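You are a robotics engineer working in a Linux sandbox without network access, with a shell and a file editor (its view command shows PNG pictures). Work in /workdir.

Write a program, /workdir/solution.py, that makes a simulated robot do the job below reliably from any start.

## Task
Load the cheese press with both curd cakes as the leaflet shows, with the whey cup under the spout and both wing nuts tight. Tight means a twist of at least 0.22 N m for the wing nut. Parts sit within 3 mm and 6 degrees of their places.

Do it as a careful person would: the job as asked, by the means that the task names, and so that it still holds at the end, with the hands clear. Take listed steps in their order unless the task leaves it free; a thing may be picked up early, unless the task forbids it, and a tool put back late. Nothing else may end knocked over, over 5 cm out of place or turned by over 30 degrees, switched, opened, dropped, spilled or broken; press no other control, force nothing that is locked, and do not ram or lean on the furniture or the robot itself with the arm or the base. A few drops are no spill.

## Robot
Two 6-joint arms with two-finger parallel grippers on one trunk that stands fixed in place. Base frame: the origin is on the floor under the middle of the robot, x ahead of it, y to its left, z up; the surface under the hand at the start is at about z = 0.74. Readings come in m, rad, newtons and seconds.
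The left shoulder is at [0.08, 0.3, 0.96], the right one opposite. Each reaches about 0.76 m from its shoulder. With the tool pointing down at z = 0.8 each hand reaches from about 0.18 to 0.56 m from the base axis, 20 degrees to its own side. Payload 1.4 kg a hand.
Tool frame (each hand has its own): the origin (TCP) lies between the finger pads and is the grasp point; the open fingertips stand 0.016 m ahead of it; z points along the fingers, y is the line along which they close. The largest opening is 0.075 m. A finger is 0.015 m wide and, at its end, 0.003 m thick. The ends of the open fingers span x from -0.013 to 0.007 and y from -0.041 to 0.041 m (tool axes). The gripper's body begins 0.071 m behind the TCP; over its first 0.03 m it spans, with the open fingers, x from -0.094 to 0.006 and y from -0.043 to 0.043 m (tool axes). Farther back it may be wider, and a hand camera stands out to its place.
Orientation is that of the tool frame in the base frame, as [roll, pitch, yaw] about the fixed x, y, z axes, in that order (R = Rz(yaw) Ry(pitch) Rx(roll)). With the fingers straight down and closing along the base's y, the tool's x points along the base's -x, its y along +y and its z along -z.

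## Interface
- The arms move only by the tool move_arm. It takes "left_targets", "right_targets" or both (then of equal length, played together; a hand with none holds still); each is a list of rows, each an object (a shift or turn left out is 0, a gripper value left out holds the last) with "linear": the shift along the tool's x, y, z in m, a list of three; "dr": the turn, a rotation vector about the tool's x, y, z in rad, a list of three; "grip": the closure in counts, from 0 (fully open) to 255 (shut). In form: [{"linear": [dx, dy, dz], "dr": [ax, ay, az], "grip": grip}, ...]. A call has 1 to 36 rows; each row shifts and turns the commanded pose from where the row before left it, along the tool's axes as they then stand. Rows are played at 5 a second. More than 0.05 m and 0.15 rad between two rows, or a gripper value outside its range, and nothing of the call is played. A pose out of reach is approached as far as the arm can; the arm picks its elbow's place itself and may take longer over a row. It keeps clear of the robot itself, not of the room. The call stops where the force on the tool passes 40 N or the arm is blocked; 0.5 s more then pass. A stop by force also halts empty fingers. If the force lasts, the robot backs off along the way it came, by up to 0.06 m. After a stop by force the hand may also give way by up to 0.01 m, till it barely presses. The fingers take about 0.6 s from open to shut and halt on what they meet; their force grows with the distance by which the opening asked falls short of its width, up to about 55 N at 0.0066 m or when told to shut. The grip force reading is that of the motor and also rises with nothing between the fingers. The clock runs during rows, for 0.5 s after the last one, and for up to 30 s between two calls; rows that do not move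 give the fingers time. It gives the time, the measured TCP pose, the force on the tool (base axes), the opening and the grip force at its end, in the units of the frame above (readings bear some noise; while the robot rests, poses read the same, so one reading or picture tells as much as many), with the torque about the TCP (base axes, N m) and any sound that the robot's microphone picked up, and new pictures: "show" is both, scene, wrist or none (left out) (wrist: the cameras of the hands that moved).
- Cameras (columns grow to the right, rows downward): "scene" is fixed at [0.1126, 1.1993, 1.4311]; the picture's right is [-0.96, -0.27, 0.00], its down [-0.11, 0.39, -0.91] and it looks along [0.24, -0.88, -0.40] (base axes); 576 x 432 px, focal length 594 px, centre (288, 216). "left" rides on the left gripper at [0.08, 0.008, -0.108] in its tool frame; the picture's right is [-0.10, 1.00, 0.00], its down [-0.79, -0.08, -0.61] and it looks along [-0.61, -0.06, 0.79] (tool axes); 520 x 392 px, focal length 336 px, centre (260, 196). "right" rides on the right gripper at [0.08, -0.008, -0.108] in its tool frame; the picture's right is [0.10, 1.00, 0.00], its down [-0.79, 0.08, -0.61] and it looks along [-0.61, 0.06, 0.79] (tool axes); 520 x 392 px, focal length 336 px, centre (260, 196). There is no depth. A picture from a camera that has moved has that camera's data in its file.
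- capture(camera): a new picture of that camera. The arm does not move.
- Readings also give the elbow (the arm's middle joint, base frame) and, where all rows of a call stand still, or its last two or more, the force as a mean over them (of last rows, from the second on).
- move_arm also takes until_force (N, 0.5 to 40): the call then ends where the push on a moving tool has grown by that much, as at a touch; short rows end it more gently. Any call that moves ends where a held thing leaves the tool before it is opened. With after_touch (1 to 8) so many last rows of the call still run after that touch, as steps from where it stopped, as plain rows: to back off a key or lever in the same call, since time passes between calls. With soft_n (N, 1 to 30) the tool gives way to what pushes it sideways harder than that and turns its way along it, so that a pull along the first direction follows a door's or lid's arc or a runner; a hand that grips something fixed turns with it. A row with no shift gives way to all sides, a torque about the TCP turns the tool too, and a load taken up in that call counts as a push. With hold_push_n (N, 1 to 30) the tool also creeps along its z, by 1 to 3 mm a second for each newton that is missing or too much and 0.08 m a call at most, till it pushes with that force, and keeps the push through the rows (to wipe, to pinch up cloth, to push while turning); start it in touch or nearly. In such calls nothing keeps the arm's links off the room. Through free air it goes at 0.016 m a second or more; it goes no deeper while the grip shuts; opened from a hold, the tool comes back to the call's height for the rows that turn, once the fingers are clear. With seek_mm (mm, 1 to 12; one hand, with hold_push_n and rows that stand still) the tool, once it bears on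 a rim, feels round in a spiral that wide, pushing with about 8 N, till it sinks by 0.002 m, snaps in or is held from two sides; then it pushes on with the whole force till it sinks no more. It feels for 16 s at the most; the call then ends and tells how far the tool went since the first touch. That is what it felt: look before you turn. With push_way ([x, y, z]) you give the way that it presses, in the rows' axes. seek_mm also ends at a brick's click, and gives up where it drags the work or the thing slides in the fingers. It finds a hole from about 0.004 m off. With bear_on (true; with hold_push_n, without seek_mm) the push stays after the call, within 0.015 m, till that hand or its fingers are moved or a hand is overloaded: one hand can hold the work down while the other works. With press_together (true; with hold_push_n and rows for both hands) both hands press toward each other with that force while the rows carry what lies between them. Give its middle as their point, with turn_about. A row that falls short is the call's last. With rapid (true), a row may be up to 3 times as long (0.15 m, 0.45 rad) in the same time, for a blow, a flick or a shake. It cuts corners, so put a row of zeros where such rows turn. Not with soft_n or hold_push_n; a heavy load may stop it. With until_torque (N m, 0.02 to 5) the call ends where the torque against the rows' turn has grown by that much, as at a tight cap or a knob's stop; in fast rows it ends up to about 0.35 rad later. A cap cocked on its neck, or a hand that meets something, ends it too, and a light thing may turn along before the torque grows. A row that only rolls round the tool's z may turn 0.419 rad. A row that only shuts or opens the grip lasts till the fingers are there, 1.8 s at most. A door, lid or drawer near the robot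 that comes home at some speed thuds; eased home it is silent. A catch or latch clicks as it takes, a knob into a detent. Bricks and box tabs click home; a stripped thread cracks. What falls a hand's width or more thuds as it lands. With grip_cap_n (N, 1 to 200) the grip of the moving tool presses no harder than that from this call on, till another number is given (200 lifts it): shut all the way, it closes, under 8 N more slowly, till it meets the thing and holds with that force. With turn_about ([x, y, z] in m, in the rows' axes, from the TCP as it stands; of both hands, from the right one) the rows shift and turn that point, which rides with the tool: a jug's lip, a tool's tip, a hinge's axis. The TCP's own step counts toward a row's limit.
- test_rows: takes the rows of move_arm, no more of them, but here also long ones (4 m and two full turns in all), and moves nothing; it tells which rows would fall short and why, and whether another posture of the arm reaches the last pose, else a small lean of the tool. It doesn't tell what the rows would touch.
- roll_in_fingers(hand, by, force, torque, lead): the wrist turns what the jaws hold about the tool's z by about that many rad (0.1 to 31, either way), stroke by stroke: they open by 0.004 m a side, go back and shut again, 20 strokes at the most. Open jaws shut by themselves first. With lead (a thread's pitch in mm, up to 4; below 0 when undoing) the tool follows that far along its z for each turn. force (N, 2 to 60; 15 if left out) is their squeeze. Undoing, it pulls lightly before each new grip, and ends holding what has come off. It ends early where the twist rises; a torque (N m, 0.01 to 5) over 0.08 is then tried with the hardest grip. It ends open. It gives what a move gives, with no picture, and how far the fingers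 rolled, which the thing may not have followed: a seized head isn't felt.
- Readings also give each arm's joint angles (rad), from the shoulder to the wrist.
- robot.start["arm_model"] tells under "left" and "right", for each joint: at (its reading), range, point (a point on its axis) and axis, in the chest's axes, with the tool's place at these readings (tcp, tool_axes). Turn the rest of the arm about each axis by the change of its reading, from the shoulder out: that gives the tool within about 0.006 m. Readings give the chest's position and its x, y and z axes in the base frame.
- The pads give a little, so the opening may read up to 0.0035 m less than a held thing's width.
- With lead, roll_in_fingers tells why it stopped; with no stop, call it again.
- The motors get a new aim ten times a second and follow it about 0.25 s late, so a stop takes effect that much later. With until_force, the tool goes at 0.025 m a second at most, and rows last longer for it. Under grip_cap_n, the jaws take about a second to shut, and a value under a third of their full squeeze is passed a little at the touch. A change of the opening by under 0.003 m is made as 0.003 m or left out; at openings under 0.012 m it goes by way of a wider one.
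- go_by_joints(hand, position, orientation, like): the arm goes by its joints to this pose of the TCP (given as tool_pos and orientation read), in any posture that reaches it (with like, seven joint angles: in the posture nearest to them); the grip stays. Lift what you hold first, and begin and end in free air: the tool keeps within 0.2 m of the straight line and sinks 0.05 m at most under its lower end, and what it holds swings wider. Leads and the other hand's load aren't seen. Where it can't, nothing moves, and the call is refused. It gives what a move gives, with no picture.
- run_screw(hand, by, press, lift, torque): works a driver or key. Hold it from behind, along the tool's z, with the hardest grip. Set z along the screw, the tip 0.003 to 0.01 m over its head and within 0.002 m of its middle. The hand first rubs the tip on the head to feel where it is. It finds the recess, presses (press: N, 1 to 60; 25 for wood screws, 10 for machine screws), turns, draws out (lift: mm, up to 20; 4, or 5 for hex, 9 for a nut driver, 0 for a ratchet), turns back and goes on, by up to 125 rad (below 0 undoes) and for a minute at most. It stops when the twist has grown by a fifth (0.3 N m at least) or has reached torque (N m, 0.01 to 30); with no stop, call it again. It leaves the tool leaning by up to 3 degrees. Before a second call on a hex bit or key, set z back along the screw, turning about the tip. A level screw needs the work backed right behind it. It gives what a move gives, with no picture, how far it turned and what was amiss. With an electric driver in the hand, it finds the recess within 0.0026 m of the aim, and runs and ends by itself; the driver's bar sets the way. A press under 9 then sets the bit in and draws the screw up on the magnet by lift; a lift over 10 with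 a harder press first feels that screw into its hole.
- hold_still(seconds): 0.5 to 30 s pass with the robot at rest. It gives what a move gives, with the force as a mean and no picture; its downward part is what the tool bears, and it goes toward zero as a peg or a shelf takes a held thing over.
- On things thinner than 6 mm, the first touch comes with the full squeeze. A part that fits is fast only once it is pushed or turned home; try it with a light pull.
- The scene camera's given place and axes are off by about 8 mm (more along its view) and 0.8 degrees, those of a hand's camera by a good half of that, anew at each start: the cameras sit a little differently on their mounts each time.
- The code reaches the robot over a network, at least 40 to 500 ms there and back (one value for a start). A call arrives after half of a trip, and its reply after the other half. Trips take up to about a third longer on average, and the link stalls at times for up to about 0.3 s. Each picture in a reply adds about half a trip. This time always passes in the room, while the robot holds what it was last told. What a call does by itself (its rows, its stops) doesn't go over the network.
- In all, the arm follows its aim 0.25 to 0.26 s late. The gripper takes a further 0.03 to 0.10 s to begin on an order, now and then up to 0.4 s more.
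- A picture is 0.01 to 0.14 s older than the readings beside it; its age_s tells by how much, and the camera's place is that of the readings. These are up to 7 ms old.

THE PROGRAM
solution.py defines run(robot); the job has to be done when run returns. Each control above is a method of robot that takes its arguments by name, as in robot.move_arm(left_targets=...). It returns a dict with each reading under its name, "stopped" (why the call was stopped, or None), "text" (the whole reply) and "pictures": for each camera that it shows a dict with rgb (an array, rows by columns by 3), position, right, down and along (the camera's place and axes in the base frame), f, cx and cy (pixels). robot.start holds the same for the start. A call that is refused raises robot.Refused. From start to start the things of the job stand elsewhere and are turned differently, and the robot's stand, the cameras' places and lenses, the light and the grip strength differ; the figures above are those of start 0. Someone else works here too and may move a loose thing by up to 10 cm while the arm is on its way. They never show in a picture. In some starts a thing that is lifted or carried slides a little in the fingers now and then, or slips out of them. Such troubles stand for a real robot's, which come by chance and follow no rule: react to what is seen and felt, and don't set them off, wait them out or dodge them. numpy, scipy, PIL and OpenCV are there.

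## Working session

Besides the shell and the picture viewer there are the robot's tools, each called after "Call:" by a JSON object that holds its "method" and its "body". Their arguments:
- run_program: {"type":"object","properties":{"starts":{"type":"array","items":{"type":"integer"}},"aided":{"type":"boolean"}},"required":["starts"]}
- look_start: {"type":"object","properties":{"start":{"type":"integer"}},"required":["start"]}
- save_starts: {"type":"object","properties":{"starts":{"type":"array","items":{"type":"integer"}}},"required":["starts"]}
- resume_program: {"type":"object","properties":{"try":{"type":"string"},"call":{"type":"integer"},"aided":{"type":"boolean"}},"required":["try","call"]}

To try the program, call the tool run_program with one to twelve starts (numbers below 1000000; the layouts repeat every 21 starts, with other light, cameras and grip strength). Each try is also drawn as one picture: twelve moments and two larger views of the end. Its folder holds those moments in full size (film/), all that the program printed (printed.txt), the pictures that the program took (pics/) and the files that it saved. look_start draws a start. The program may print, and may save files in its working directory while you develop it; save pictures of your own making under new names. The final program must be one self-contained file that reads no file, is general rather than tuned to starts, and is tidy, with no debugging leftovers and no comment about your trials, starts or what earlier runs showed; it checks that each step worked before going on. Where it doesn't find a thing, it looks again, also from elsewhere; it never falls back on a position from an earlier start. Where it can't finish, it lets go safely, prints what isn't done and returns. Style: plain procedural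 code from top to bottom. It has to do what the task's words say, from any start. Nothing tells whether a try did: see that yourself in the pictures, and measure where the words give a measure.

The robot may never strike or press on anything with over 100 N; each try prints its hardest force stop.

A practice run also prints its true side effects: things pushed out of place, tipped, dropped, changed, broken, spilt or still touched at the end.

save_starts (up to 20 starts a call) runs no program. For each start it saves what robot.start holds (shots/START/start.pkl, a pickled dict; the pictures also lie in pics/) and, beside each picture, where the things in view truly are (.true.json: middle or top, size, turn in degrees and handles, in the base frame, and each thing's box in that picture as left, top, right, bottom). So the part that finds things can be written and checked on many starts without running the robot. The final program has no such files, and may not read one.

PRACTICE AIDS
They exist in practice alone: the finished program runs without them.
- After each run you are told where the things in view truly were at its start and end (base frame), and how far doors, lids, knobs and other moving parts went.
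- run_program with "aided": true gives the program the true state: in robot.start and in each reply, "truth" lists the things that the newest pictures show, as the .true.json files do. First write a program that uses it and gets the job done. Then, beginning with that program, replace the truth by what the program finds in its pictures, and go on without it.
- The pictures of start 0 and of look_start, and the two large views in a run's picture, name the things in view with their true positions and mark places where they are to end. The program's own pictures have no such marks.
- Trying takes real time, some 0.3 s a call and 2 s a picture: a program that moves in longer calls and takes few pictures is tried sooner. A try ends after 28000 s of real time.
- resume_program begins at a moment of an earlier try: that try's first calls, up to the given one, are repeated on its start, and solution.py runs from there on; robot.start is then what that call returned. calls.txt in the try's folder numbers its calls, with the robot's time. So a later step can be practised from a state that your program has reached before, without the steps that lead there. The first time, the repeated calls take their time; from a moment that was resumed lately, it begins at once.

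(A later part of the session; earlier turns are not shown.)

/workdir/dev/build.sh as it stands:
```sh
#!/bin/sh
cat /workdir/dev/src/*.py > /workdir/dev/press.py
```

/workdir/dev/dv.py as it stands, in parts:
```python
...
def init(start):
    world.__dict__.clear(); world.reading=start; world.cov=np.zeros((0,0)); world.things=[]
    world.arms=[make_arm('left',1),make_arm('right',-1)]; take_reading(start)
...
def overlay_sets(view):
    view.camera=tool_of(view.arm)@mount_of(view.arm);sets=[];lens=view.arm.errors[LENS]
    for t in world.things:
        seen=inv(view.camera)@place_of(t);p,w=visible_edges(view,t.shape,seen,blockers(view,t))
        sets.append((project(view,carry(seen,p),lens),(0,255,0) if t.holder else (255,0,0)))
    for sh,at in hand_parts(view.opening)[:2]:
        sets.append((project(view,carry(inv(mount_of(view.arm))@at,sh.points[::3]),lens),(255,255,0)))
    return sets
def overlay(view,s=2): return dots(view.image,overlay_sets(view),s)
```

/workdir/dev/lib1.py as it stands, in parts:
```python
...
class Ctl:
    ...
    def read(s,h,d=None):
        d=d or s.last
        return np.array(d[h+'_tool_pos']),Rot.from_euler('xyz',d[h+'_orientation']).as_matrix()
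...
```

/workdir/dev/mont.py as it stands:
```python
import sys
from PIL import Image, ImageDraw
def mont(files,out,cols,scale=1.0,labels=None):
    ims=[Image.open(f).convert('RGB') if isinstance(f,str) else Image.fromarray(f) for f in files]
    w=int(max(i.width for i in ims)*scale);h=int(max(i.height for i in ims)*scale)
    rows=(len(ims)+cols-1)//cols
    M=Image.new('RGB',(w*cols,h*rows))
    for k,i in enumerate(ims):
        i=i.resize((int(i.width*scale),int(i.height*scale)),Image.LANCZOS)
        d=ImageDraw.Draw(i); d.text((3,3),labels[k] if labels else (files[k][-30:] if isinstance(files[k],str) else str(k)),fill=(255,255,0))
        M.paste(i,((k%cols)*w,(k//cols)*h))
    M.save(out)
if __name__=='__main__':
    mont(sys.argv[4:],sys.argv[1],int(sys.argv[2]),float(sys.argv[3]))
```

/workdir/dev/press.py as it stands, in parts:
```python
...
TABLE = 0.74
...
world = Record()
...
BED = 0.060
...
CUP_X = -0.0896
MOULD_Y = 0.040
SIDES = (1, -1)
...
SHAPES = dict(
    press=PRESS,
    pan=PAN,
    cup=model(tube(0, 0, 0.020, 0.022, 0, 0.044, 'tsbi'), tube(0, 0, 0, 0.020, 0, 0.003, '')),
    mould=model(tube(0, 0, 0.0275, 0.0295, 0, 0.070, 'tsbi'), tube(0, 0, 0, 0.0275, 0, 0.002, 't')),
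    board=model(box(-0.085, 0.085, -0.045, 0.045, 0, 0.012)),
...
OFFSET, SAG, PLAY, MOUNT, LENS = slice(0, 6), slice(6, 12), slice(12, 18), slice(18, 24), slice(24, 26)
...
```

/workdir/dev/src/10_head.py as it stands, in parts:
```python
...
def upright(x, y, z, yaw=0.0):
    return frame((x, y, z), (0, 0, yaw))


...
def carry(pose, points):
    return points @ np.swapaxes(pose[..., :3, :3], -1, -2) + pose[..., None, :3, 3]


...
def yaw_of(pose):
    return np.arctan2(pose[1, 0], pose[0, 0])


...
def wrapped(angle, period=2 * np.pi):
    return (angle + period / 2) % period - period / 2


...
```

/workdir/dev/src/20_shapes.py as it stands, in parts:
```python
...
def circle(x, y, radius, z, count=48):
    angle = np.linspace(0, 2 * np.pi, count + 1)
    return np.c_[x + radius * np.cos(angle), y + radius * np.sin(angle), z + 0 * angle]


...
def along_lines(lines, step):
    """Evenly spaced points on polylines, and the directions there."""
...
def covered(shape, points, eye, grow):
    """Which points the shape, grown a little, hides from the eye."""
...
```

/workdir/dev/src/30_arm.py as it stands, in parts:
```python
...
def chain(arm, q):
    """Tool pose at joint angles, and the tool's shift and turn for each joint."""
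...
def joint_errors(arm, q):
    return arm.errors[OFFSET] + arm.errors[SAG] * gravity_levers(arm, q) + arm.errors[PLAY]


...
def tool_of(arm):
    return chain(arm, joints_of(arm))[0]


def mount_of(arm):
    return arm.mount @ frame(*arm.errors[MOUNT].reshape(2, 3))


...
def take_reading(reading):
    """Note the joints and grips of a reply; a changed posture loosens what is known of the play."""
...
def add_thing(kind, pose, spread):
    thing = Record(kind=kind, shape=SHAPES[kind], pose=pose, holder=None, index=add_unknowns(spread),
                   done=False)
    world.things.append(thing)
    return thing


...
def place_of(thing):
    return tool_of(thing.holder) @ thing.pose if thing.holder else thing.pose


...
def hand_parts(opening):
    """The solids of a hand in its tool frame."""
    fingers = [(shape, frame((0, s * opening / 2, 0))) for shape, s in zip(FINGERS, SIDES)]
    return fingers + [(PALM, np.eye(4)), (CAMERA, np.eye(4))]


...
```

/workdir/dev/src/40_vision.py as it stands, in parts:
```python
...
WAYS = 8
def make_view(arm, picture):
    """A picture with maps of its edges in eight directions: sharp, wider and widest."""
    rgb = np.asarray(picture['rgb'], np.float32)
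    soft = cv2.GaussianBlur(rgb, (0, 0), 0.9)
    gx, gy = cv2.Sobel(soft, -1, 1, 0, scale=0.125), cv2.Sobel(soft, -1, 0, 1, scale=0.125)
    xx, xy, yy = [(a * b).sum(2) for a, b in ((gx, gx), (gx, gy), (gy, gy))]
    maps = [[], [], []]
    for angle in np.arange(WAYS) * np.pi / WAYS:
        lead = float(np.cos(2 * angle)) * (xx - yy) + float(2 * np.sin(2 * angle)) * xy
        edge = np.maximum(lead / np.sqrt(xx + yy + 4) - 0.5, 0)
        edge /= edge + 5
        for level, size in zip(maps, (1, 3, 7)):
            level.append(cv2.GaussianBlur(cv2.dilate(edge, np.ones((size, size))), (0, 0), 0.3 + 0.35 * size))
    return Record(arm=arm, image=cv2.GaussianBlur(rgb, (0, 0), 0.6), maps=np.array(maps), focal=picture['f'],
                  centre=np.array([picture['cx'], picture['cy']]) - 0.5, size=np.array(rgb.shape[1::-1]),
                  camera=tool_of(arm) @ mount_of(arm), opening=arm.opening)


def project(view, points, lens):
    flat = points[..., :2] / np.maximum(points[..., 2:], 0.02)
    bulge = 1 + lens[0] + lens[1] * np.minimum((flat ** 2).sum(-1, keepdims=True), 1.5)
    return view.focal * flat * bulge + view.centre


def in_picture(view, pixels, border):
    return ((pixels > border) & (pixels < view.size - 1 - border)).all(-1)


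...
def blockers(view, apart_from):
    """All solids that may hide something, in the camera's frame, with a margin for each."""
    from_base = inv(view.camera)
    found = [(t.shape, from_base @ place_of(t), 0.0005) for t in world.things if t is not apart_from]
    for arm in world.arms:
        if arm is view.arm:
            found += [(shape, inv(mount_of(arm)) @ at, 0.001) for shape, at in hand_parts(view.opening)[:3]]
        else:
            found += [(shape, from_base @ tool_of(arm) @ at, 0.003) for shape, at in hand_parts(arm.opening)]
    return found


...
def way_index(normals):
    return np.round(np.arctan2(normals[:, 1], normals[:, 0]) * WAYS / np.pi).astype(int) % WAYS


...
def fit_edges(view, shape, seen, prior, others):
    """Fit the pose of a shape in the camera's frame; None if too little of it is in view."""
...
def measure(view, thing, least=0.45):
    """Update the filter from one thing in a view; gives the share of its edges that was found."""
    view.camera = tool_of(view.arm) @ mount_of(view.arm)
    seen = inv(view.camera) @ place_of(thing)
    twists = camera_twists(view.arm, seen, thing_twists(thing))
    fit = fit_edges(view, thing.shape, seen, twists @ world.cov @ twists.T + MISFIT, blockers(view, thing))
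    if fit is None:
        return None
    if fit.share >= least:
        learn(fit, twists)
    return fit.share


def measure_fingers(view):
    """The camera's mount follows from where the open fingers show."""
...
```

View /workdir/dev/m.png

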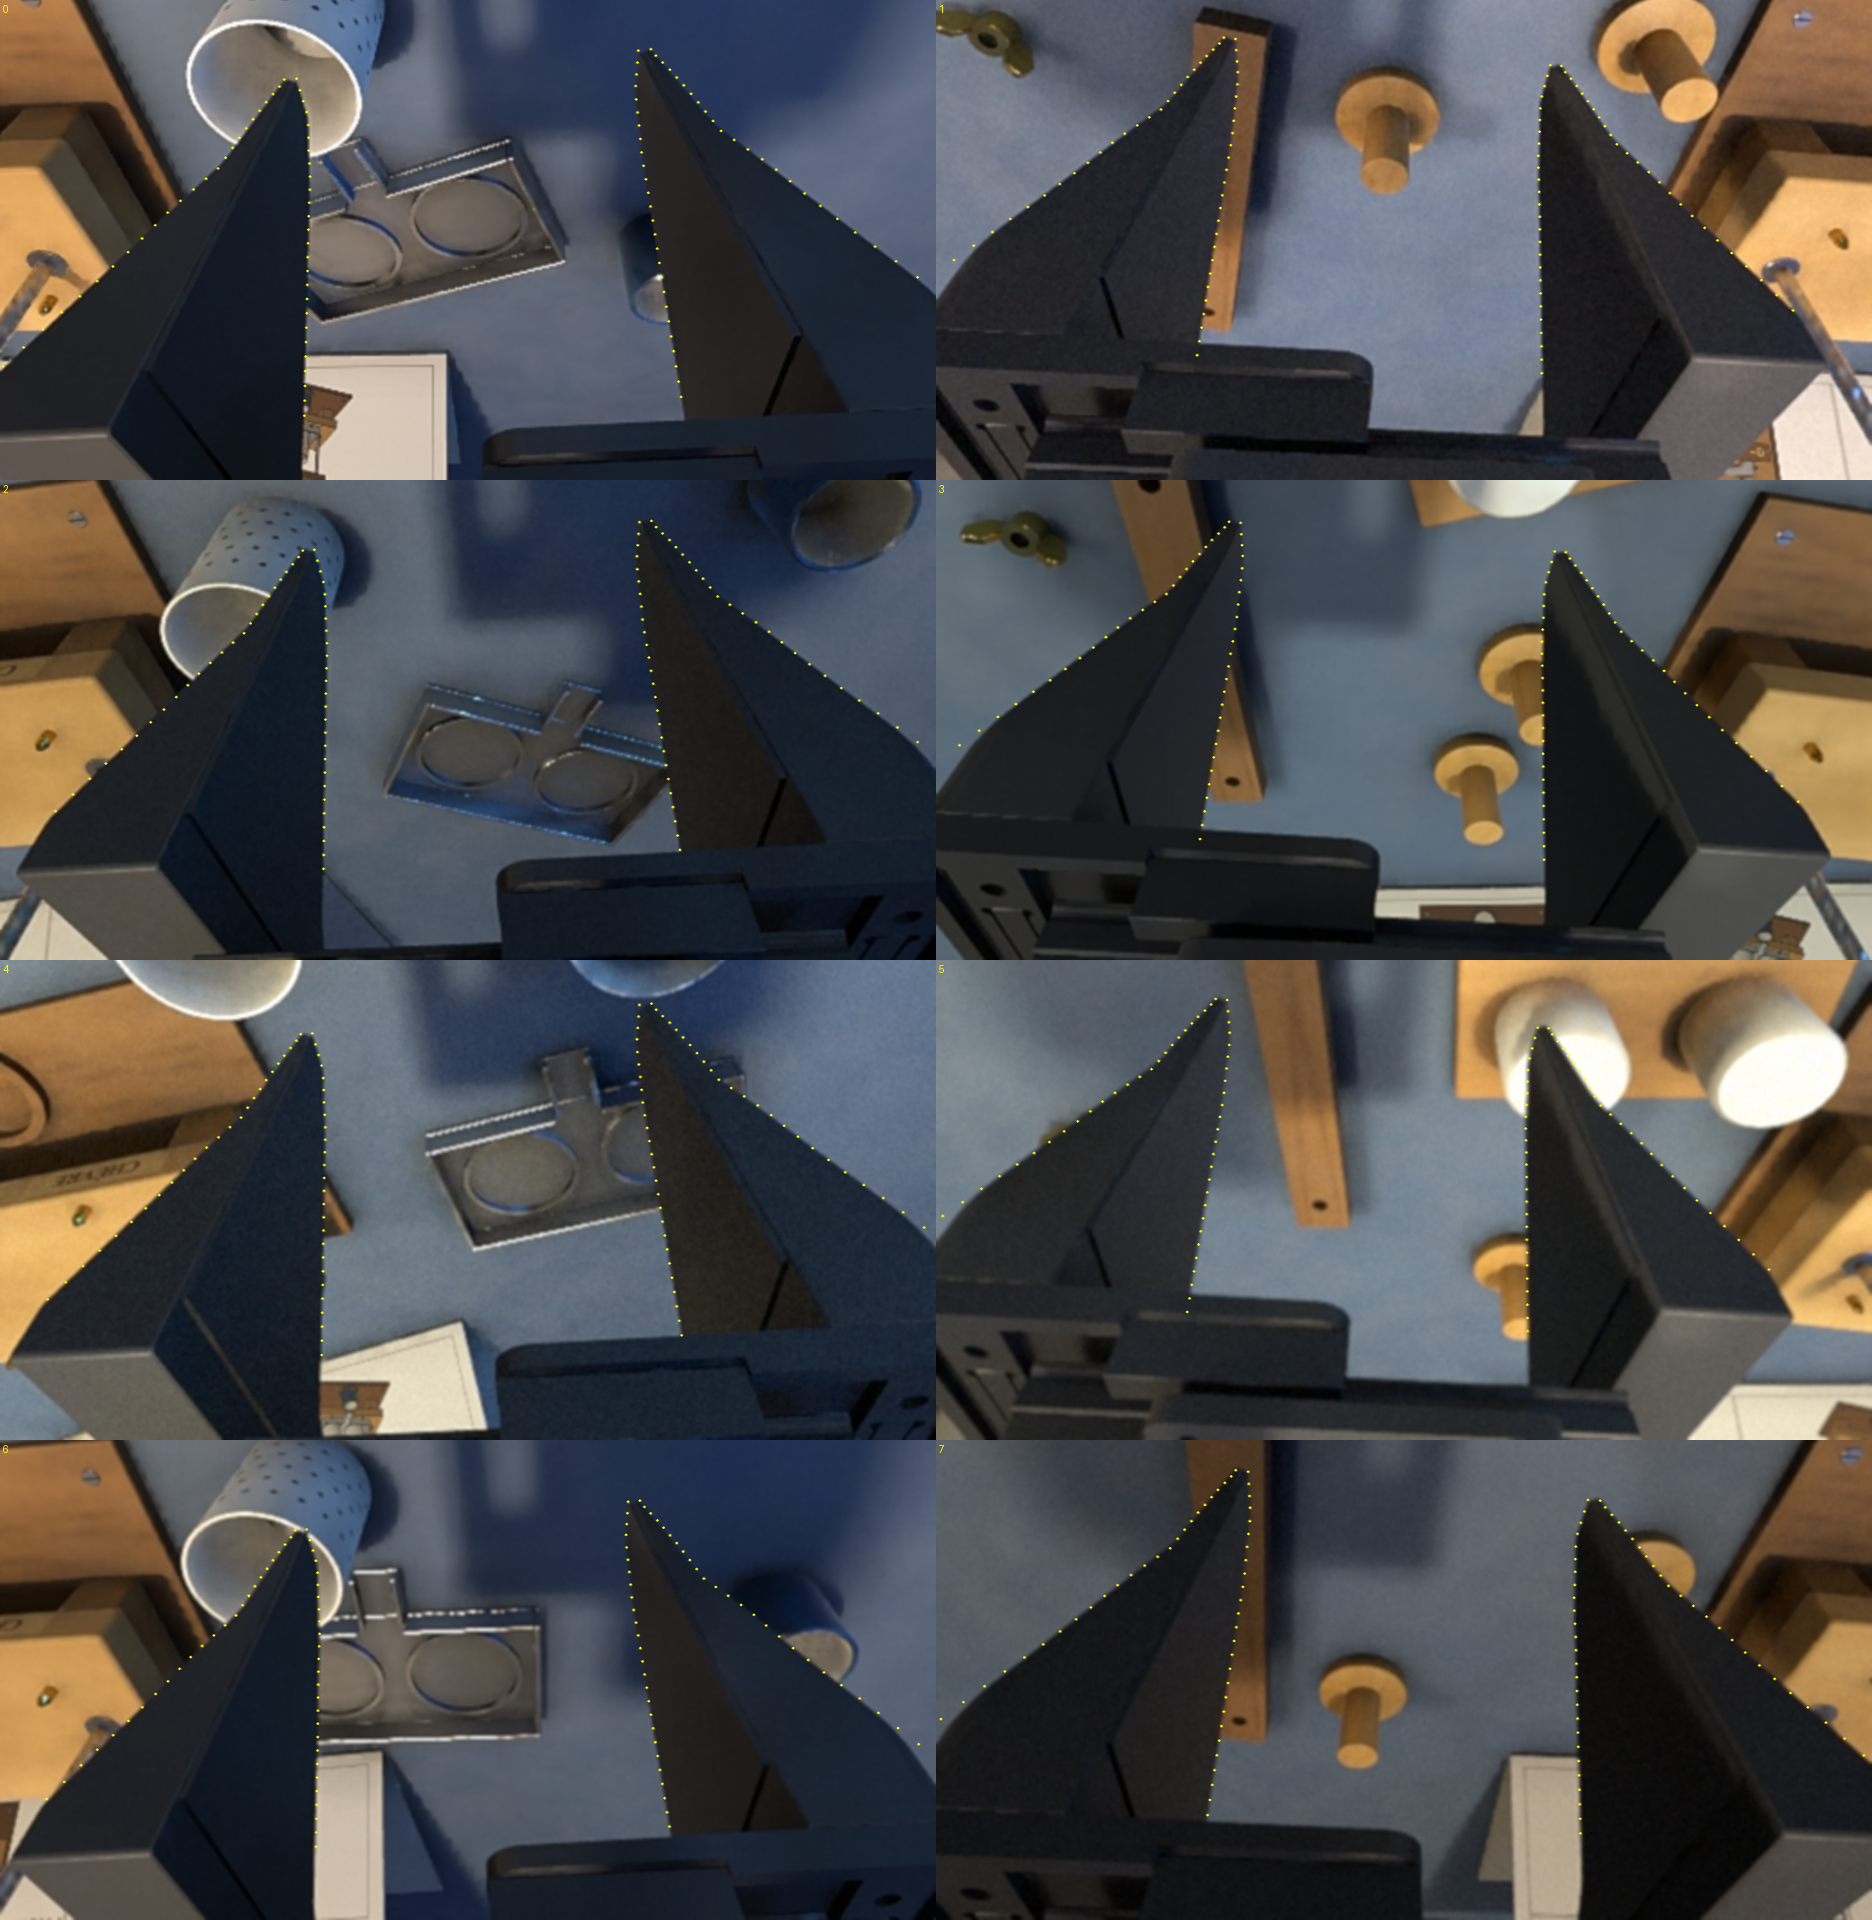

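```bash
cd /workdir/dev/src; python3 - <<'E'
s=open('40_vision.py').read()
s=s.replace("""    return Record(arm=arm, image=cv2.GaussianBlur(rgb, (0, 0), 0.6), maps=np.array(maps), focal=picture['f'],
                  centre=np.array([picture['cx'], picture['cy']]) - 0.5, size=np.array(rgb.shape[1::-1]),
                  camera=tool_of(arm) @ mount_of(arm), opening=arm.opening)
""","""    warm = np.clip((np.log((soft[..., 0] + 8) / (soft[..., 2] + 8)) - 0.15) / 0.25, 0, 1)
    white = np.clip((soft.min(2) / np.percentile(soft.min(2), 70) - 1) / 0.5, 0, 1) * (1 - warm)
    return Record(arm=arm, q=arm.q, opening=arm.opening, image=cv2.GaussianBlur(rgb, (0, 0), 0.6),
                  maps=np.array(maps), colours=dict(warm=warm, cold=1 - warm, white=white),
                  focal=picture['f'], centre=np.array([picture['cx'], picture['cy']]) - 0.5,
                  size=np.array(rgb.shape[1::-1]))


def camera_of(view):
    return chain(view.arm, view.q + joint_errors(view.arm, view.q))[0] @ mount_of(view.arm)
""")
s=s.replace("    from_base = inv(view.camera)\n","    from_base = inv(camera_of(view))\n")
s=s.replace("""    view.camera = tool_of(view.arm) @ mount_of(view.arm)
    seen = inv(view.camera) @ place_of(thing)
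""","""    seen = inv(camera_of(view)) @ place_of(thing)
""")
open('40_vision.py','w').write(s)
s=open('../dv.py').read()
s=s.replace("view.camera=tool_of(view.arm)@mount_of(view.arm);","").replace("inv(view.camera)","inv(camera_of(view))")
open('../dv.py','w').write(s)
E
cat > 45_search.py <<'E'
# ---------------------------------------------------------------- searching the table

CELL = 0.003
PLAN = np.stack(np.meshgrid(np.arange(0.15, 0.85, CELL), np.arange(-0.7, 0.7, CELL), indexing='ij'), -1)


def rectangle(x, y, z):
    return np.array([(x, y, z), (-x, y, z), (-x, -y, z), (x, -y, z), (x, y, z)])


def pattern(lines, colour, spots, period=0.0):
    """What marks a part from above: level edges, spots of a colour, and its turn of symmetry."""
    points, ways = along_lines(lines, sum(norm(np.diff(line, axis=0), axis=1).sum() for line in lines) / 48)
    return Record(points=points, ways=ways, colour=colour, spots=np.array(spots, float), period=period)


PATTERNS = dict(
    press=pattern([rectangle(0.058, 0.125, BED), rectangle(0.1245, 0.135, 0.0085)[1:3],
                   circle(CUP_X, 0, 0.028, 0.0145)], 'warm', rectangle(0.04, 0.08, BED), 2 * np.pi),
    board=pattern([rectangle(0.085, 0.045, 0.012)], 'warm', rectangle(0.078, 0.038, 0.012), np.pi),
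    cake=pattern([circle(0, 0, 0.0245, 0.044)], 'white', circle(0, 0, 0.016, 0.045, 6)),
    mould=pattern([circle(0, 0, 0.0285, 0.070)], 'cold', circle(0, 0, 0.02, 0.070, 6)),
    follower=pattern([circle(0, 0, 0.026, 0.0115), circle(0, 0, 0.011, 0.054)], 'warm',
                     np.vstack([circle(0, 0, 0.02, 0.0115, 5), circle(0, 0, 0.006, 0.054, 3)])),
    bar=pattern([rectangle(0.12, 0.016, 0.016)], 'warm', [(x, 0.008, 0.016) for x in np.linspace(-0.113, 0.113, 7)], np.pi),
    pan=pattern([rectangle(0.0422, 0.0815, 0.018), *[circle(0, s * MOULD_Y, 0.032, 0.005) for s in SIDES],
                 *[np.array([(-0.074, s * 0.01, 0.011), (-0.043, s * 0.01, 0.011)]) for s in SIDES]],
                'cold', rectangle(0.03, 0.06, 0.005), 2 * np.pi),
    cup=pattern([circle(0, 0, 0.0215, 0.044)], 'cold', circle(0, 0, 0.014, 0.044, 6)),
    nut=pattern([circle(0, 0, 0.009, 0.012), rectangle(0.02, 0.002, 0.018)], 'warm',
                [(x, 0, 0.012) for x in (-0.016, -0.009, 0.009, 0.016)], np.pi))
STANDING = np.array([0.004, 0.004, 0.0001, 0.0005, 0.0005, 0.06])


def plan_layers(views, height, colour):
    """Edges in eight directions and a colour, as the views show them on a level plane."""
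    sums = np.zeros((WAYS + 2, *PLAN.shape[:2]), np.float32)
    cells = np.dstack([PLAN, np.full(PLAN.shape[:2], height)])
    for view in views:
        ahead = carry(inv(camera_of(view)), cells)
        pixels = project(view, ahead, view.arm.errors[LENS])
        shown = (ahead[..., 2] > 0.06) & in_picture(view, pixels, 3) & (ahead[..., 2] < 0.6)
        for shape, at in hand_parts(view.opening)[:3]:
            to_part = inv(at) @ mount_of(view.arm)
            shown[shown] = ~covered(shape, carry(to_part, ahead[shown]), to_part[:3, 3], 0.0015)
        column, row = np.round(pixels[shown]).astype(int).T
        by_x, by_y = [rate[shown] for rate in np.gradient(pixels, axis=(0, 1))]
        weight = np.minimum(np.abs(by_x[:, 0] * by_y[:, 1] - by_x[:, 1] * by_y[:, 0]) / 10, 1)
        for way, angle in enumerate(np.arange(WAYS) * np.pi / WAYS):
            tangent = by_x * np.cos(angle) + by_y * np.sin(angle)
            sums[way][shown] += weight * view.maps[1, way_index(tangent[:, ::-1] * (-1, 1)), row, column]
        sums[WAYS][shown] += weight * view.colours[colour][row, column]
        sums[-1][shown] += weight
    sums[:WAYS] += 0.005
    sums[WAYS] += 0.02
    return np.pad(sums[:-1] / (sums[-1] + 0.04), ((0, 0), (64, 64), (64, 64)))


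def likely_places(views, kind, floor, allowed):
    """The places where the pattern of a part matches best."""
    marks = PATTERNS[kind]
    layers = {z: plan_layers(views, floor + z, marks.colour)
              for z in set(np.r_[marks.points[:, 2], marks.spots[:, 2]].round(4))}

    def mean_at(points, channels):
        total = 0
        for (i, j), z, channel in zip(np.round(points[:, :2] / CELL).astype(int) + 64, points[:, 2].round(4), channels):
            total = total + layers[z][channel, i:i + PLAN.shape[0], j:j + PLAN.shape[1]]
        return total / len(points)

    count = int(marks.period * norm(marks.points[:, :2], axis=1).max() / 0.005) + 1
    yaws = np.arange(count) * marks.period / count
    best, best_yaw = np.zeros(PLAN.shape[:2]), np.zeros(PLAN.shape[:2])
    for yaw in yaws:
        turned = upright(0, 0, 0, yaw)
        score = (mean_at(carry(turned, marks.points), way_index(carry(turned, marks.ways)))
                 * mean_at(carry(turned, marks.spots), [WAYS] * len(marks.spots)) * allowed)
        best_yaw[score > best] = yaw
        best = np.maximum(best, score)
    places = []
    for _ in range(7):
        cell = np.unravel_index(best.argmax(), best.shape)
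        if best[cell] > 0.06:
            places.append(upright(*PLAN[cell], floor, wrapped(best_yaw[cell])))
        best[norm(PLAN - PLAN[cell], axis=2) < 0.012] = 0
    return places


def judge_place(views, kind, pose, slack):
    """Fit the whole model at a likely place; gives how well it matches and the better place."""
    prior = np.diag(np.square(np.r_[slack * np.array([0.004, 0.004, 0.002, 0.008, 0.008, 0.04]), 0, 0]))
    fits = []
    for view in views:
        camera = camera_of(view)
        if (inv(camera) @ pose)[2, 3] > 0.05 and len(fits) < 4:
            hand = blockers(view, None)[:len(world.things)] + [(s, inv(mount_of(view.arm)) @ at, 0.001) for s, at in hand_parts(view.opening)[:3]]
            fit = fit_edges(view, SHAPES[kind], inv(camera) @ pose, prior, hand)
            if fit:
                fits.append((fit, camera @ fit.pose))
    if not fits:
        return 0.0, pose
    weights = np.array([fit.count for fit, _ in fits])
    share = weights @ [fit.share for fit, _ in fits] / (weights.sum() + 20)
    found = max(fits, key=lambda pair: pair[0].count * pair[0].share)[1]
    return share, upright(*found[:2, 3], pose[2, 3], yaw_of(found))


def search(views, kind, floor=TABLE, near=None, within=0.15, slack=1.0, apart_from=None):
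    """Places of parts of a kind that are not known yet, the clearest first."""
    allowed = np.ones(PLAN.shape[:2], np.float32)
    if near is not None:
        allowed *= norm(PLAN - near[:2], axis=2) < within
    cells = np.c_[PLAN.reshape(-1, 2), np.full(allowed.size, floor + 0.004)]
    for thing in world.things:
        if thing is not apart_from and not thing.holder:
            local = carry(inv(thing.pose), cells)
            inside = ((local > thing.shape.low - (0.006, 0.006, 0)) & (local < thing.shape.high + (0.006, 0.006, 0))).all(1)
            allowed[inside.reshape(allowed.shape)] = 0
    judged = []
    for pose in likely_places(views, kind, floor, allowed):
        by_range = sorted(views, key=lambda view: norm(camera_of(view)[:3, 3] - pose[:3, 3]))
        judged.append(judge_place(by_range, kind, pose, slack))
    return sorted(judged, key=lambda pair: -pair[0])


E
../build.sh; cd ..; cat > t_cal.py <<'E'
from dv import *
L=pickle.load(open('/workdir/runs/004_start0/log.pkl','rb'))
init(L['start']);arms={a.name:a for a in world.arms}
views=[]
for a in world.arms:
    v=make_view(a,L['start']['pictures'][a.name]);measure_fingers(v);views.append(v)
press=None;ims=[]
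order=[1,0]+list(range(2,len(L['log'])))
for e in L['log']:
    take_reading(e['d']);a=arms[e['h']];v=make_view(a,e['d']['pictures'][a.name]);views.append(v)
    if press is None:
        if len(views)<4: continue
        t=time.time();r=search([v],'press',slack=4);print([(round(s,2),p[:2,3]*1e3,yaw_of(p)) for s,p in r],time.time()-t)
        press=add_thing('press',r[0][1],[.02,.02,.0001,.0005,.0005,.06])
    t=time.time();sh=measure(v,press);measure_fingers(v)
    print(a.name,sh and round(sh,2),press.pose[:2,3]*1e3,round(yaw_of(press.pose),4),a.errors[OFFSET]*1e3,a.errors[PLAY]*1e3,a.errors[LENS]*100,round(time.time()-t,2))
    ims.append(overlay(v))
for a in world.arms: print(a.errors*1e3,np.sqrt(np.diag(world.cov))[a.index]*1e3,sep='\n')
mont(ims,'m.png',5,0.38)
for kind,n in (('board',1),('cake',2),('mould',2),('follower',2),('bar',1),('pan',1),('cup',1),('nut',2)):
    t=time.time();r=search(views,kind,TABLE+0.012*(kind=='cake'));print(kind,round(time.time()-t,1),[(round(float(s),2),(p[:2,3]*1e3).round().tolist(),round(np.degrees(yaw_of(p)))) for s,p in r])
    for s,p in r:
        if n and all(t.kind!=kind or norm(t.pose[:2,3]-p[:2,3])>.03 for t in world.things): add_thing(kind,p,STANDING);n-=1
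for t in L['start']['truth']: print(t['name'],t['centre'],t['yaw'])
E
python3 t_cal.py
```

```text
[(np.float64(0.67), array([543.38,   0.28]), np.float64(3.0946765835979746)), (np.float64(0.67), array([543.38,   0.29]), np.float64(3.0952548646460047)), (np.float64(0.67), array([543.31,   0.29]), np.float64(3.0956014447576083)), (np.float64(0.67), array([543.36,   0.27]), np.float64(3.0954498630358107)), (np.float64(0.67), array([543.34,   0.27]), np.float64(3.0951582148467707)), (np.float64(0.67), array([543.38,   0.28]), np.float64(3.0951481512952785)), (np.float64(0.67), array([543.36,   0.28]), np.float64(3.0952191472102775))] 1.0848383903503418
left 0.7 [539.48  -8.11] 3.1034 [ -6.65  -1.05  -1.85  -5.99 -27.03  10.79] [-0.04 -0.01 -0.02 -0.09 -0.39  0.16] [0.89 0.44] 0.06
left 0.81 [538.07  -6.94] 3.1153 [ -3.94  -0.32   0.23  -4.68 -25.63  22.1 ] [ 0.58  0.24  0.37  0.46 -1.13 -0.46] [0.77 0.11] 0.06
left 0.84 [538.12  -7.66] 3.1252 [  0.16   3.57  -7.25  -1.62 -20.8   34.68] [ 0.18 -0.07 -0.13  0.3  -0.92  0.33] [ 0.41 -0.21] 0.07
left 0.79 [537.05  -6.84] 3.1235 [  0.28  -4.13  -1.11  -1.88 -21.79  33.78] [ 0.66 -0.19  0.1   0.24 -0.85  0.44] [ 0.5  -0.09] 0.07
left 0.77 [536.95  -6.83] 3.124 [  0.39  -6.07  -0.77  -2.44 -21.67  34.19] [-0.08 -0.54 -0.57 -0.44 -0.28 -0.07] [ 0.51 -0.1 ] 0.07
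left 0.68 [536.57  -4.49] 3.1286 [ -3.18 -10.49  -4.1   -8.4  -22.98  35.03] [-0.21 -2.02 -3.83 -4.42 -2.84  1.03] [ 0.19 -0.24] 0.06
left 0.77 [536.78  -5.8 ] 3.1264 [ -2.02  -7.53  -8.28  -7.44 -22.64  34.78] [-2.31 -1.03 -2.08 -2.53  1.42  1.16] [ 0.31 -0.09] 0.06
left 0.68 [536.68  -5.61] 3.1268 [ -2.61  -7.69  -9.51  -7.55 -23.56  34.92] [-0.96 -1.09 -2.23 -1.83 -1.94  1.83] [ 0.26 -0.1 ] 0.06
left 0.71 [536.26  -6.11] 3.1258 [ -1.63  -5.22  -8.86  -7.82 -23.68  34.74] [-0.51 -1.29 -1.86 -1.2  -0.65  0.72] [ 0.29 -0.1 ] 0.06
left 0.7 [536.46  -6.82] 3.1256 [ -0.35  -4.63 -15.85  -8.41 -23.08  36.02] [-2.12 -1.18 -2.75 -3.17  1.22  2.58] [ 0.35 -0.13] 0.06
left None [536.48  -6.85] 3.1256 [ -0.33  -4.62 -15.97  -8.41 -23.12  35.95] [-1.31 -0.74 -1.7  -1.97  0.74  1.83] [ 0.36 -0.12] 0.01
left 0.78 [536.89  -7.22] 3.1257 [ -0.04  -3.6  -20.56  -7.99 -23.06  36.67] [-2.04 -0.72 -2.57 -3.1   0.75  3.25] [ 0.44 -0.08] 0.07
right 0.72 [540.78  -1.24] 3.1382 [-2.68 -5.19  3.58 -5.76  1.81 14.73] [-0.02 -0.03  0.04 -0.08  0.03  0.21] [0.37 1.02] 0.07
right 0.73 [539.69  -3.03] 3.1347 [ -7.58 -15.8    3.39   1.21   3.18  11.57] [-0.32  0.7   1.34  1.51  1.49 -0.54] [0.06 1.03] 0.06
right 0.78 [539.68  -3.28] 3.1346 [ -7.05 -12.16   0.25   1.84   4.98  12.37] [-0.17  1.01  1.2   1.19  1.45 -0.6 ] [0.02 0.53] 0.07
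right 0.78 [539.31  -3.9 ] 3.1334 [-7.32 -7.65 -0.64  1.91  6.82 14.06] [-0.41  1.08  0.74  0.96  1.5  -0.56] [-0.31  0.27] 0.07
right 0.72 [539.68  -3.56] 3.1346 [-7.26 -8.37 -1.74  3.51  4.9  12.02] [ 0.54 -0.48 -0.13  0.33 -1.    0.39] [0.18 0.49] 0.06
right 0.77 [539.56  -3.72] 3.1342 [-7.7  -7.26 -0.31  3.14  4.74 12.13] [-0.23  0.69  1.41  1.34 -0.05  0.54] [0.25 0.39] 0.07
right 0.7 [539.48  -4.08] 3.134 [-8.77 -7.03 -3.18  1.79  3.7  11.78] [-0.18 -1.38 -1.37 -0.95 -2.18  1.12] [0.18 0.38] 0.06
right 0.78 [539.68  -3.75] 3.1347 [-9.05 -5.59 -4.97  1.9   3.46 11.4 ] [-1.46 -1.23 -1.45 -1.19 -0.12  1.26] [0.27 0.41] 0.06
right 0.66 [539.63  -3.93] 3.1345 [-9.66 -5.24 -5.37  2.17  2.47 11.14] [-0.43 -1.   -1.3  -0.69 -2.85  1.71] [0.24 0.43] 0.07
right 0.66 [539.5  -4.1] 3.1341 [-9.79 -5.36 -4.4   1.86  2.47 11.49] [-0.19 -0.61 -0.85 -0.45 -1.67  1.48] [0.24 0.4 ] 0.07
right 0.7 [539.62  -3.94] 3.1345 [-9.74 -5.67 -7.7   1.12  2.39 11.47] [-0.85 -0.76 -1.47 -1.77 -1.02  1.99] [0.25 0.39] 0.06
right None [539.63  -3.91] 3.1346 [-9.73 -5.71 -7.77  1.08  2.3  11.34] [-0.52 -0.48 -0.91 -1.1  -0.64  1.41] [0.26 0.4 ] 0.01
right 0.79 [539.83  -3.46] 3.1352 [ -9.39  -5.51 -12.18   1.26   2.05  11.53] [-1.93 -1.03 -2.81 -3.21 -0.65  3.37] [0.3  0.44] 0.06
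[ -7.84  -2.24 -22.64  -6.86 -22.9   37.66   0.     2.32  57.3   55.13  -9.46   0.    -1.66  -0.76  -1.77  -2.54   0.19   2.49  -0.23  -1.57  10.92   9.57   1.98  -1.73
   5.32  -0.94]
[ 3.29  8.63 11.2   3.85  2.13  3.16  0.   19.08 30.08 34.38 38.23  0.    1.75  1.87  2.3   2.68  2.24  2.72  0.28  0.15  0.43  1.21  1.79  0.96  3.03  2.41]
[ -9.39  -5.51 -12.18   1.26   2.05  11.53   0.     0.39  50.18  44.26 -15.06   0.    -1.93  -1.03  -2.81  -3.21  -0.65   3.37   3.03   2.05  -0.49   2.91  -1.88   3.04
   2.99   4.37]
[ 3.32  8.32 11.08  3.81  2.11  3.27  0.   18.48 30.11 34.6  38.25  0.    1.66  1.83  2.07  2.58  2.06  2.58  0.33  0.17  0.49  1.25  2.    1.06  3.15  2.64]
board 2.8 [(0.8, [331.0, -224.0], 79), (0.59, [462.0, 49.0], 90), (0.5, [465.0, 53.0], 89), (0.47, [463.0, -55.0], 90), (0.22, [462.0, -55.0], 89), (0.09, [462.0, -29.0], 90), (0.08, [462.0, -6.0], 90)]
cake 4.0 [(0.61, [339.0, -181.0], 0), (0.54, [326.0, -266.0], 0), (0.5, [822.0, 148.0], 0), (0.42, [827.0, -78.0], 0), (0.41, [322.0, -265.0], 0), (0.4, [820.0, -65.0], 0), (0.39, [830.0, -85.0], 0)]
mould 3.0 [(0.92, [446.0, 233.0], 0), (0.8, [334.0, 288.0], 0), (0.52, [806.0, -24.0], 0), (0.52, [807.0, -7.0], 0), (0.49, [805.0, -7.0], 0), (0.47, [813.0, -33.0], 0), (0.38, [807.0, -60.0], 0)]
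follower 5.2 [(0.82, [454.0, -182.0], 0), (0.81, [507.0, -302.0], 0), (0.56, [777.0, 146.0], 0), (0.44, [457.0, -6.0], 0), (0.37, [458.0, -6.0], 0), (0.36, [760.0, -65.0], 0), (0.26, [440.0, -4.0], 0)]
bar 3.7 [(0.88, [578.0, -397.0], 171), (0.88, [578.0, -397.0], 171), (0.85, [577.0, -397.0], 171), (0.82, [576.0, -397.0], 171), (0.76, [601.0, -399.0], 171), (0.7, [612.0, -401.0], 171), (0.67, [540.0, -391.0], 171)]
pan 7.6 [(0.85, [596.0, 255.0], 19), (0.85, [595.0, 254.0], 20), (0.84, [596.0, 255.0], 20), (0.84, [598.0, 254.0], 19), (0.81, [596.0, 255.0], 20), (0.52, [547.0, 278.0], 110), (0.5, [648.0, 228.0], -72)]
cup 2.6 [(0.66, [768.0, 147.0], 0), (0.65, [612.0, 403.0], 0), (0.62, [761.0, 148.0], 0), (0.43, [692.0, 194.0], 0), (0.38, [670.0, 165.0], 0), (0.36, [677.0, 181.0], 0), (0.34, [507.0, 254.0], 0)]
nut 5.2 [(0.72, [388.0, -356.0], 82), (0.63, [479.0, -489.0], 55), (0.48, [425.0, -5.0], 97), (0.48, [808.0, -75.0], 28), (0.45, [425.0, 3.0], 97), (0.36, [430.0, -19.0], 125), (0.31, [476.0, 3.0], 111)]
whey pan [0.579, 0.25, 0.749] -70.0
cheese mould [0.331, 0.287, 0.775] -122.0
curd cake [0.337, -0.179, 0.774] -101.0
wooden follower [0.45, -0.178, 0.767] -63.0
cheese mould [0.442, 0.234, 0.775] -88.0
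curd cake [0.321, -0.262, 0.774] -101.0
wooden follower [0.504, -0.297, 0.767] -80.0
pressure bar [0.576, -0.388, 0.748] -9.0
whey cup [0.605, 0.403, 0.762] -64.0
wing nut [0.477, -0.482, 0.751] -127.0
wing nut [0.386, -0.352, 0.751] -98.0
curd board [0.329, -0.22, 0.746] -101.0
```

```bash
cd /workdir/dev/src; python3 - <<'E'
s=open('45_search.py').read()
s=s.replace("rectangle(0.04, 0.08, BED), 2 * np.pi)","rectangle(0.04, 0.08, BED), np.pi / 2)")
s=s.replace("yaws = np.arange(count) * marks.period / count","yaws = (np.arange(count) - count // 2) * marks.period / count")
s=s.replace("places.append(upright(*PLAN[cell], floor, wrapped(best_yaw[cell])))","places.append((best[cell], upright(*PLAN[cell], floor, best_yaw[cell])))")
s=s.replace("for pose in likely_places(views, kind, floor, allowed):","for score, pose in likely_places(views, kind, floor, allowed):")
s=s.replace("judged.append(judge_place(by_range, kind, pose, slack))","judged.append((*judge_place(by_range, kind, pose, slack), score))")
open('45_search.py','w').write(s)
E
../build.sh; cd ..; sed -i 's/for s,p in r\]/for s,p,sc in r]/; s/for s,p in r:/for s,p,sc in r:/; s/\[(round(float(s),2),/[(round(float(s),2),round(float(sc),2),/' t_cal.py; python3 t_cal.py | cut -c1-250
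```

```text
[(np.float64(0.9), array([543.25,   0.25]), np.float64(-0.04526313586992847)), (np.float64(0.9), array([543.23,   0.25]), np.float64(-0.04535964380167213)), (np.float64(0.9), array([543.23,   0.25]), np.float64(-0.04547316032692375)), (np.float64(0.9
left 0.93 [539.17  -8.65] -0.0354 [ -6.93  -0.16  -1.78  -7.86 -28.21  11.66] [-0.04 -0.   -0.02 -0.11 -0.41  0.17] [0.51 0.51] 0.07
left 0.95 [537.94  -7.47] -0.0251 [ -3.85   1.4   -0.25  -7.78 -25.34  22.36] [ 0.76  0.21  0.35  0.49 -1.31 -0.6 ] [ 0.27 -0.29] 0.07
left 0.92 [537.82  -7.52] -0.015 [  0.3    3.66  -6.08  -3.51 -20.28  35.62] [ 0.39 -0.05 -0.25  0.18 -1.11  0.42] [ 0.09 -0.45] 0.07
left 0.91 [536.52  -6.39] -0.0163 [  0.35  -6.21   1.19  -3.37 -21.47  35.25] [ 0.81 -0.44 -0.12  0.46 -1.29  0.98] [ 0.22 -0.31] 0.07
left 0.97 [536.36  -6.07] -0.015 [ -0.01  -7.25   3.91  -5.5  -21.38  35.45] [-0.02 -0.1  -0.24 -1.38 -0.14 -0.47] [ 0.24 -0.29] 0.08
left 0.98 [536.14  -4.53] -0.0119 [ -1.92 -11.67  -0.8  -10.14 -22.07  36.28] [ 0.48 -1.63 -3.34 -5.36 -2.35  0.88] [ 0.05 -0.1 ] 0.07
left 0.96 [536.29  -5.67] -0.0138 [ -0.96  -8.95  -4.    -9.54 -21.65  36.18] [-2.01 -0.91 -1.78 -2.8   1.77  1.17] [ 0.17 -0.02] 0.06
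left 0.98 [536.32  -5.42] -0.0134 [ -1.79  -8.96  -4.8  -10.19 -22.71  35.95] [-0.73 -0.9  -1.97 -2.46 -1.88  1.8 ] [ 0.13 -0.01] 0.06
left 0.96 [535.82  -5.99] -0.0145 [ -0.58  -6.72  -3.97 -10.36 -22.73  35.95] [-0.51 -1.25 -1.68 -1.11 -0.57  0.98] [ 0.17 -0.01] 0.06
left 0.93 [536.09  -6.5 ] -0.0144 [  0.42  -6.27 -10.79 -11.35 -22.03  37.21] [-1.72 -1.07 -2.69 -3.73  1.56  2.43] [ 0.21 -0.02] 0.06
left None [536.1   -6.52] -0.0144 [  0.43  -6.27 -10.87 -11.39 -22.07  37.14] [-1.06 -0.67 -1.67 -2.31  0.96  1.73] [ 0.22 -0.01] 0.02
left 0.97 [536.47  -6.62] -0.0141 [  0.07  -5.44 -14.5  -10.82 -22.34  37.82] [-2.28 -0.52 -2.2  -2.36 -0.45  4.61] [0.28 0.02] 0.07
right 0.97 [539.4   -2.11] -0.0047 [-5.71 -5.77  0.51  2.22  2.12 12.9 ] [-0.04 -0.04  0.01  0.03  0.03  0.19] [0.07 0.74] 0.07
right 0.92 [539.14  -2.52] -0.0055 [ -6.76 -13.19  -0.19   3.92   3.5   12.06] [-0.27  0.69  1.32  1.26  1.36 -0.45] [-0.18  0.68] 0.07
right 0.93 [539.06  -2.81] -0.0058 [ -6.14 -12.53   0.08   2.13   5.05  12.43] [ 0.02  0.84  1.28  1.19  1.33 -0.77] [-0.12  0.32] 0.07
right 0.88 [538.67  -3.45] -0.0071 [-6.4  -8.92  0.02  1.84  6.69 13.88] [-0.25  0.95  0.7   0.99  1.19 -0.7 ] [-0.43  0.13] 0.06
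right 0.86 [538.94  -3.22] -0.0062 [-6.55 -8.86 -0.33  2.47  4.71 11.85] [ 0.69 -0.67 -0.06  0.59 -1.46  0.2 ] [-0.08  0.2 ] 0.06
right 0.95 [538.85  -3.32] -0.0065 [-7.08 -7.04  1.41  1.54  4.33 11.53] [-0.14  1.03  1.61  0.63 -0.08  0.02] [0.01 0.18] 0.08
right 0.98 [538.9   -3.51] -0.0064 [-7.96 -6.61 -1.78  0.38  3.33 11.13] [-0.17 -1.12 -1.13 -1.48 -1.99  1.41] [-0.03  0.26] 0.08
right 0.95 [539.07  -3.23] -0.0058 [-8.16 -5.44 -3.15  0.31  3.28 10.96] [-1.48 -1.11 -1.35 -1.46  0.19  1.56] [0.05 0.29] 0.06
right 0.92 [538.97  -3.43] -0.0061 [-8.65 -5.9  -3.04  0.38  2.37 10.91] [-0.3  -0.82 -1.23 -1.01 -2.85  2.25] [0.06 0.31] 0.07
right 0.91 [538.86  -3.59] -0.0065 [-8.81 -6.06 -2.12  0.14  2.32 11.23] [-0.22 -0.56 -0.74 -0.33 -1.82  2.03] [0.06 0.29] 0.07
right 0.97 [538.91  -3.46] -0.0063 [-8.45 -6.53 -4.87 -1.09  2.57 11.57] [-0.38 -0.36 -1.43 -2.63 -0.47  2.21] [0.06 0.28] 0.07
right None [538.92  -3.43] -0.0062 [-8.44 -6.56 -4.94 -1.13  2.49 11.46] [-0.23 -0.22 -0.89 -1.63 -0.3   1.57] [0.07 0.28] 0.02
right 0.91 [539.08  -3.08] -0.0057 [-8.34 -6.29 -8.71 -0.87  2.09 11.72] [-2.06 -0.77 -2.45 -2.6  -1.25  4.27] [0.1  0.31] 0.07
[ -7.29  -4.45 -16.32  -9.75 -22.22  38.42   0.     2.04  52.05  65.54 -11.39   0.    -1.95  -0.55  -1.53  -1.9   -0.77   3.71  -0.24  -1.67  11.16   8.64   2.1   -1.69
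   3.51   0.15]
[ 3.11  8.47 10.72  3.45  2.05  3.03  0.   18.81 29.85 33.23 38.14  0.    1.71  1.84  2.3   2.58  2.14  2.61  0.28  0.14  0.4   1.15  1.76  0.96  2.81  1.88]
[ -8.34  -6.29  -8.71  -0.87   2.09  11.72   0.     0.04  47.43  48.65 -17.67   0.    -2.06  -0.77  -2.45  -2.6   -1.25   4.27   3.     2.02  -0.19   2.7   -1.73   2.87
   1.04   3.05]
[ 3.13  8.2  10.57  3.37  2.05  3.18  0.   18.18 29.86 33.45 38.17  0.    1.61  1.79  2.06  2.45  1.92  2.42  0.33  0.15  0.45  1.18  1.99  1.07  2.9   1.82]
board 2.9 [(0.81, 0.56, [330.0, -223.0], 79), (0.79, 0.29, [330.0, -223.0], 79), (0.69, 0.3, [330.0, -221.0], 79), (0.48, 0.29, [773.0, 70.0], 79), (0.38, 0.29, [690.0, -18.0], -79), (0.3, 0.29, [670.0, 16.0], -60), (0.24, 0.32, [388.0, -170.0], 7)]
cake 5.0 [(0.6, 0.75, [338.0, -181.0], 0), (0.51, 0.77, [325.0, -266.0], 0), (0.43, 0.38, [840.0, -25.0], 0), (0.39, 0.41, [829.0, -85.0], 0), (0.39, 0.39, [825.0, -77.0], 0), (0.39, 0.39, [819.0, -64.0], 0), (0.38, 0.4, [832.0, -44.0], 0)]
mould 3.0 [(0.92, 0.67, [445.0, 232.0], 0), (0.8, 0.74, [333.0, 288.0], 0), (0.53, 0.61, [805.0, -5.0], 0), (0.52, 0.59, [805.0, -21.0], 0), (0.51, 0.6, [807.0, -27.0], 0), (0.48, 0.59, [808.0, -1.0], 0), (0.43, 0.57, [806.0, -48.0], 0)]
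follower 5.1 [(0.81, 0.7, [454.0, -181.0], 0), (0.81, 0.72, [507.0, -301.0], 0), (0.59, 0.41, [768.0, 143.0], 0), (0.57, 0.41, [766.0, 144.0], 0), (0.54, 0.46, [771.0, 144.0], 0), (0.46, 0.43, [766.0, -51.0], 0), (0.37, 0.44, [764.0, -67.0], 0)]
bar 3.2 [(0.88, 0.57, [578.0, -396.0], -9), (0.88, 0.73, [577.0, -396.0], -9), (0.86, 0.55, [576.0, -396.0], -9), (0.79, 0.52, [570.0, -395.0], -9), (0.76, 0.52, [600.0, -398.0], -9), (0.71, 0.49, [609.0, -400.0], -9), (0.68, 0.49, [546.0, -391.0], -
pan 8.4 [(0.84, 0.5, [595.0, 255.0], 20), (0.83, 0.46, [596.0, 254.0], 19), (0.83, 0.49, [596.0, 253.0], 20), (0.82, 0.69, [595.0, 254.0], 20), (0.82, 0.49, [595.0, 254.0], 20), (0.51, 0.46, [547.0, 277.0], 110), (0.48, 0.45, [648.0, 230.0], -71)]
cup 2.9 [(0.68, 0.48, [765.0, 148.0], 0), (0.67, 0.59, [610.0, 403.0], 0), (0.43, 0.41, [654.0, 34.0], 0), (0.39, 0.41, [690.0, 191.0], 0), (0.39, 0.41, [655.0, -20.0], 0), (0.37, 0.41, [654.0, 25.0], 0), (0.34, 0.41, [662.0, -41.0], 0)]
nut 5.2 [(0.71, 0.64, [387.0, -356.0], 82), (0.64, 0.65, [478.0, -489.0], 55), (0.51, 0.48, [829.0, -70.0], -14), (0.49, 0.5, [799.0, -68.0], 28), (0.47, 0.51, [809.0, -73.0], 28), (0.44, 0.49, [816.0, -63.0], -42), (0.36, 0.47, [789.0, -61.0], 83)]
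whey pan [0.579, 0.25, 0.749] -70.0
cheese mould [0.331, 0.287, 0.775] -122.0
curd cake [0.337, -0.179, 0.774] -101.0
wooden follower [0.45, -0.178, 0.767] -63.0
cheese mould [0.442, 0.234, 0.775] -88.0
curd cake [0.321, -0.262, 0.774] -101.0
wooden follower [0.504, -0.297, 0.767] -80.0
pressure bar [0.576, -0.388, 0.748] -9.0
whey cup [0.605, 0.403, 0.762] -64.0
wing nut [0.477, -0.482, 0.751] -127.0
wing nut [0.386, -0.352, 0.751] -98.0
curd board [0.329, -0.22, 0.746] -101.0
```

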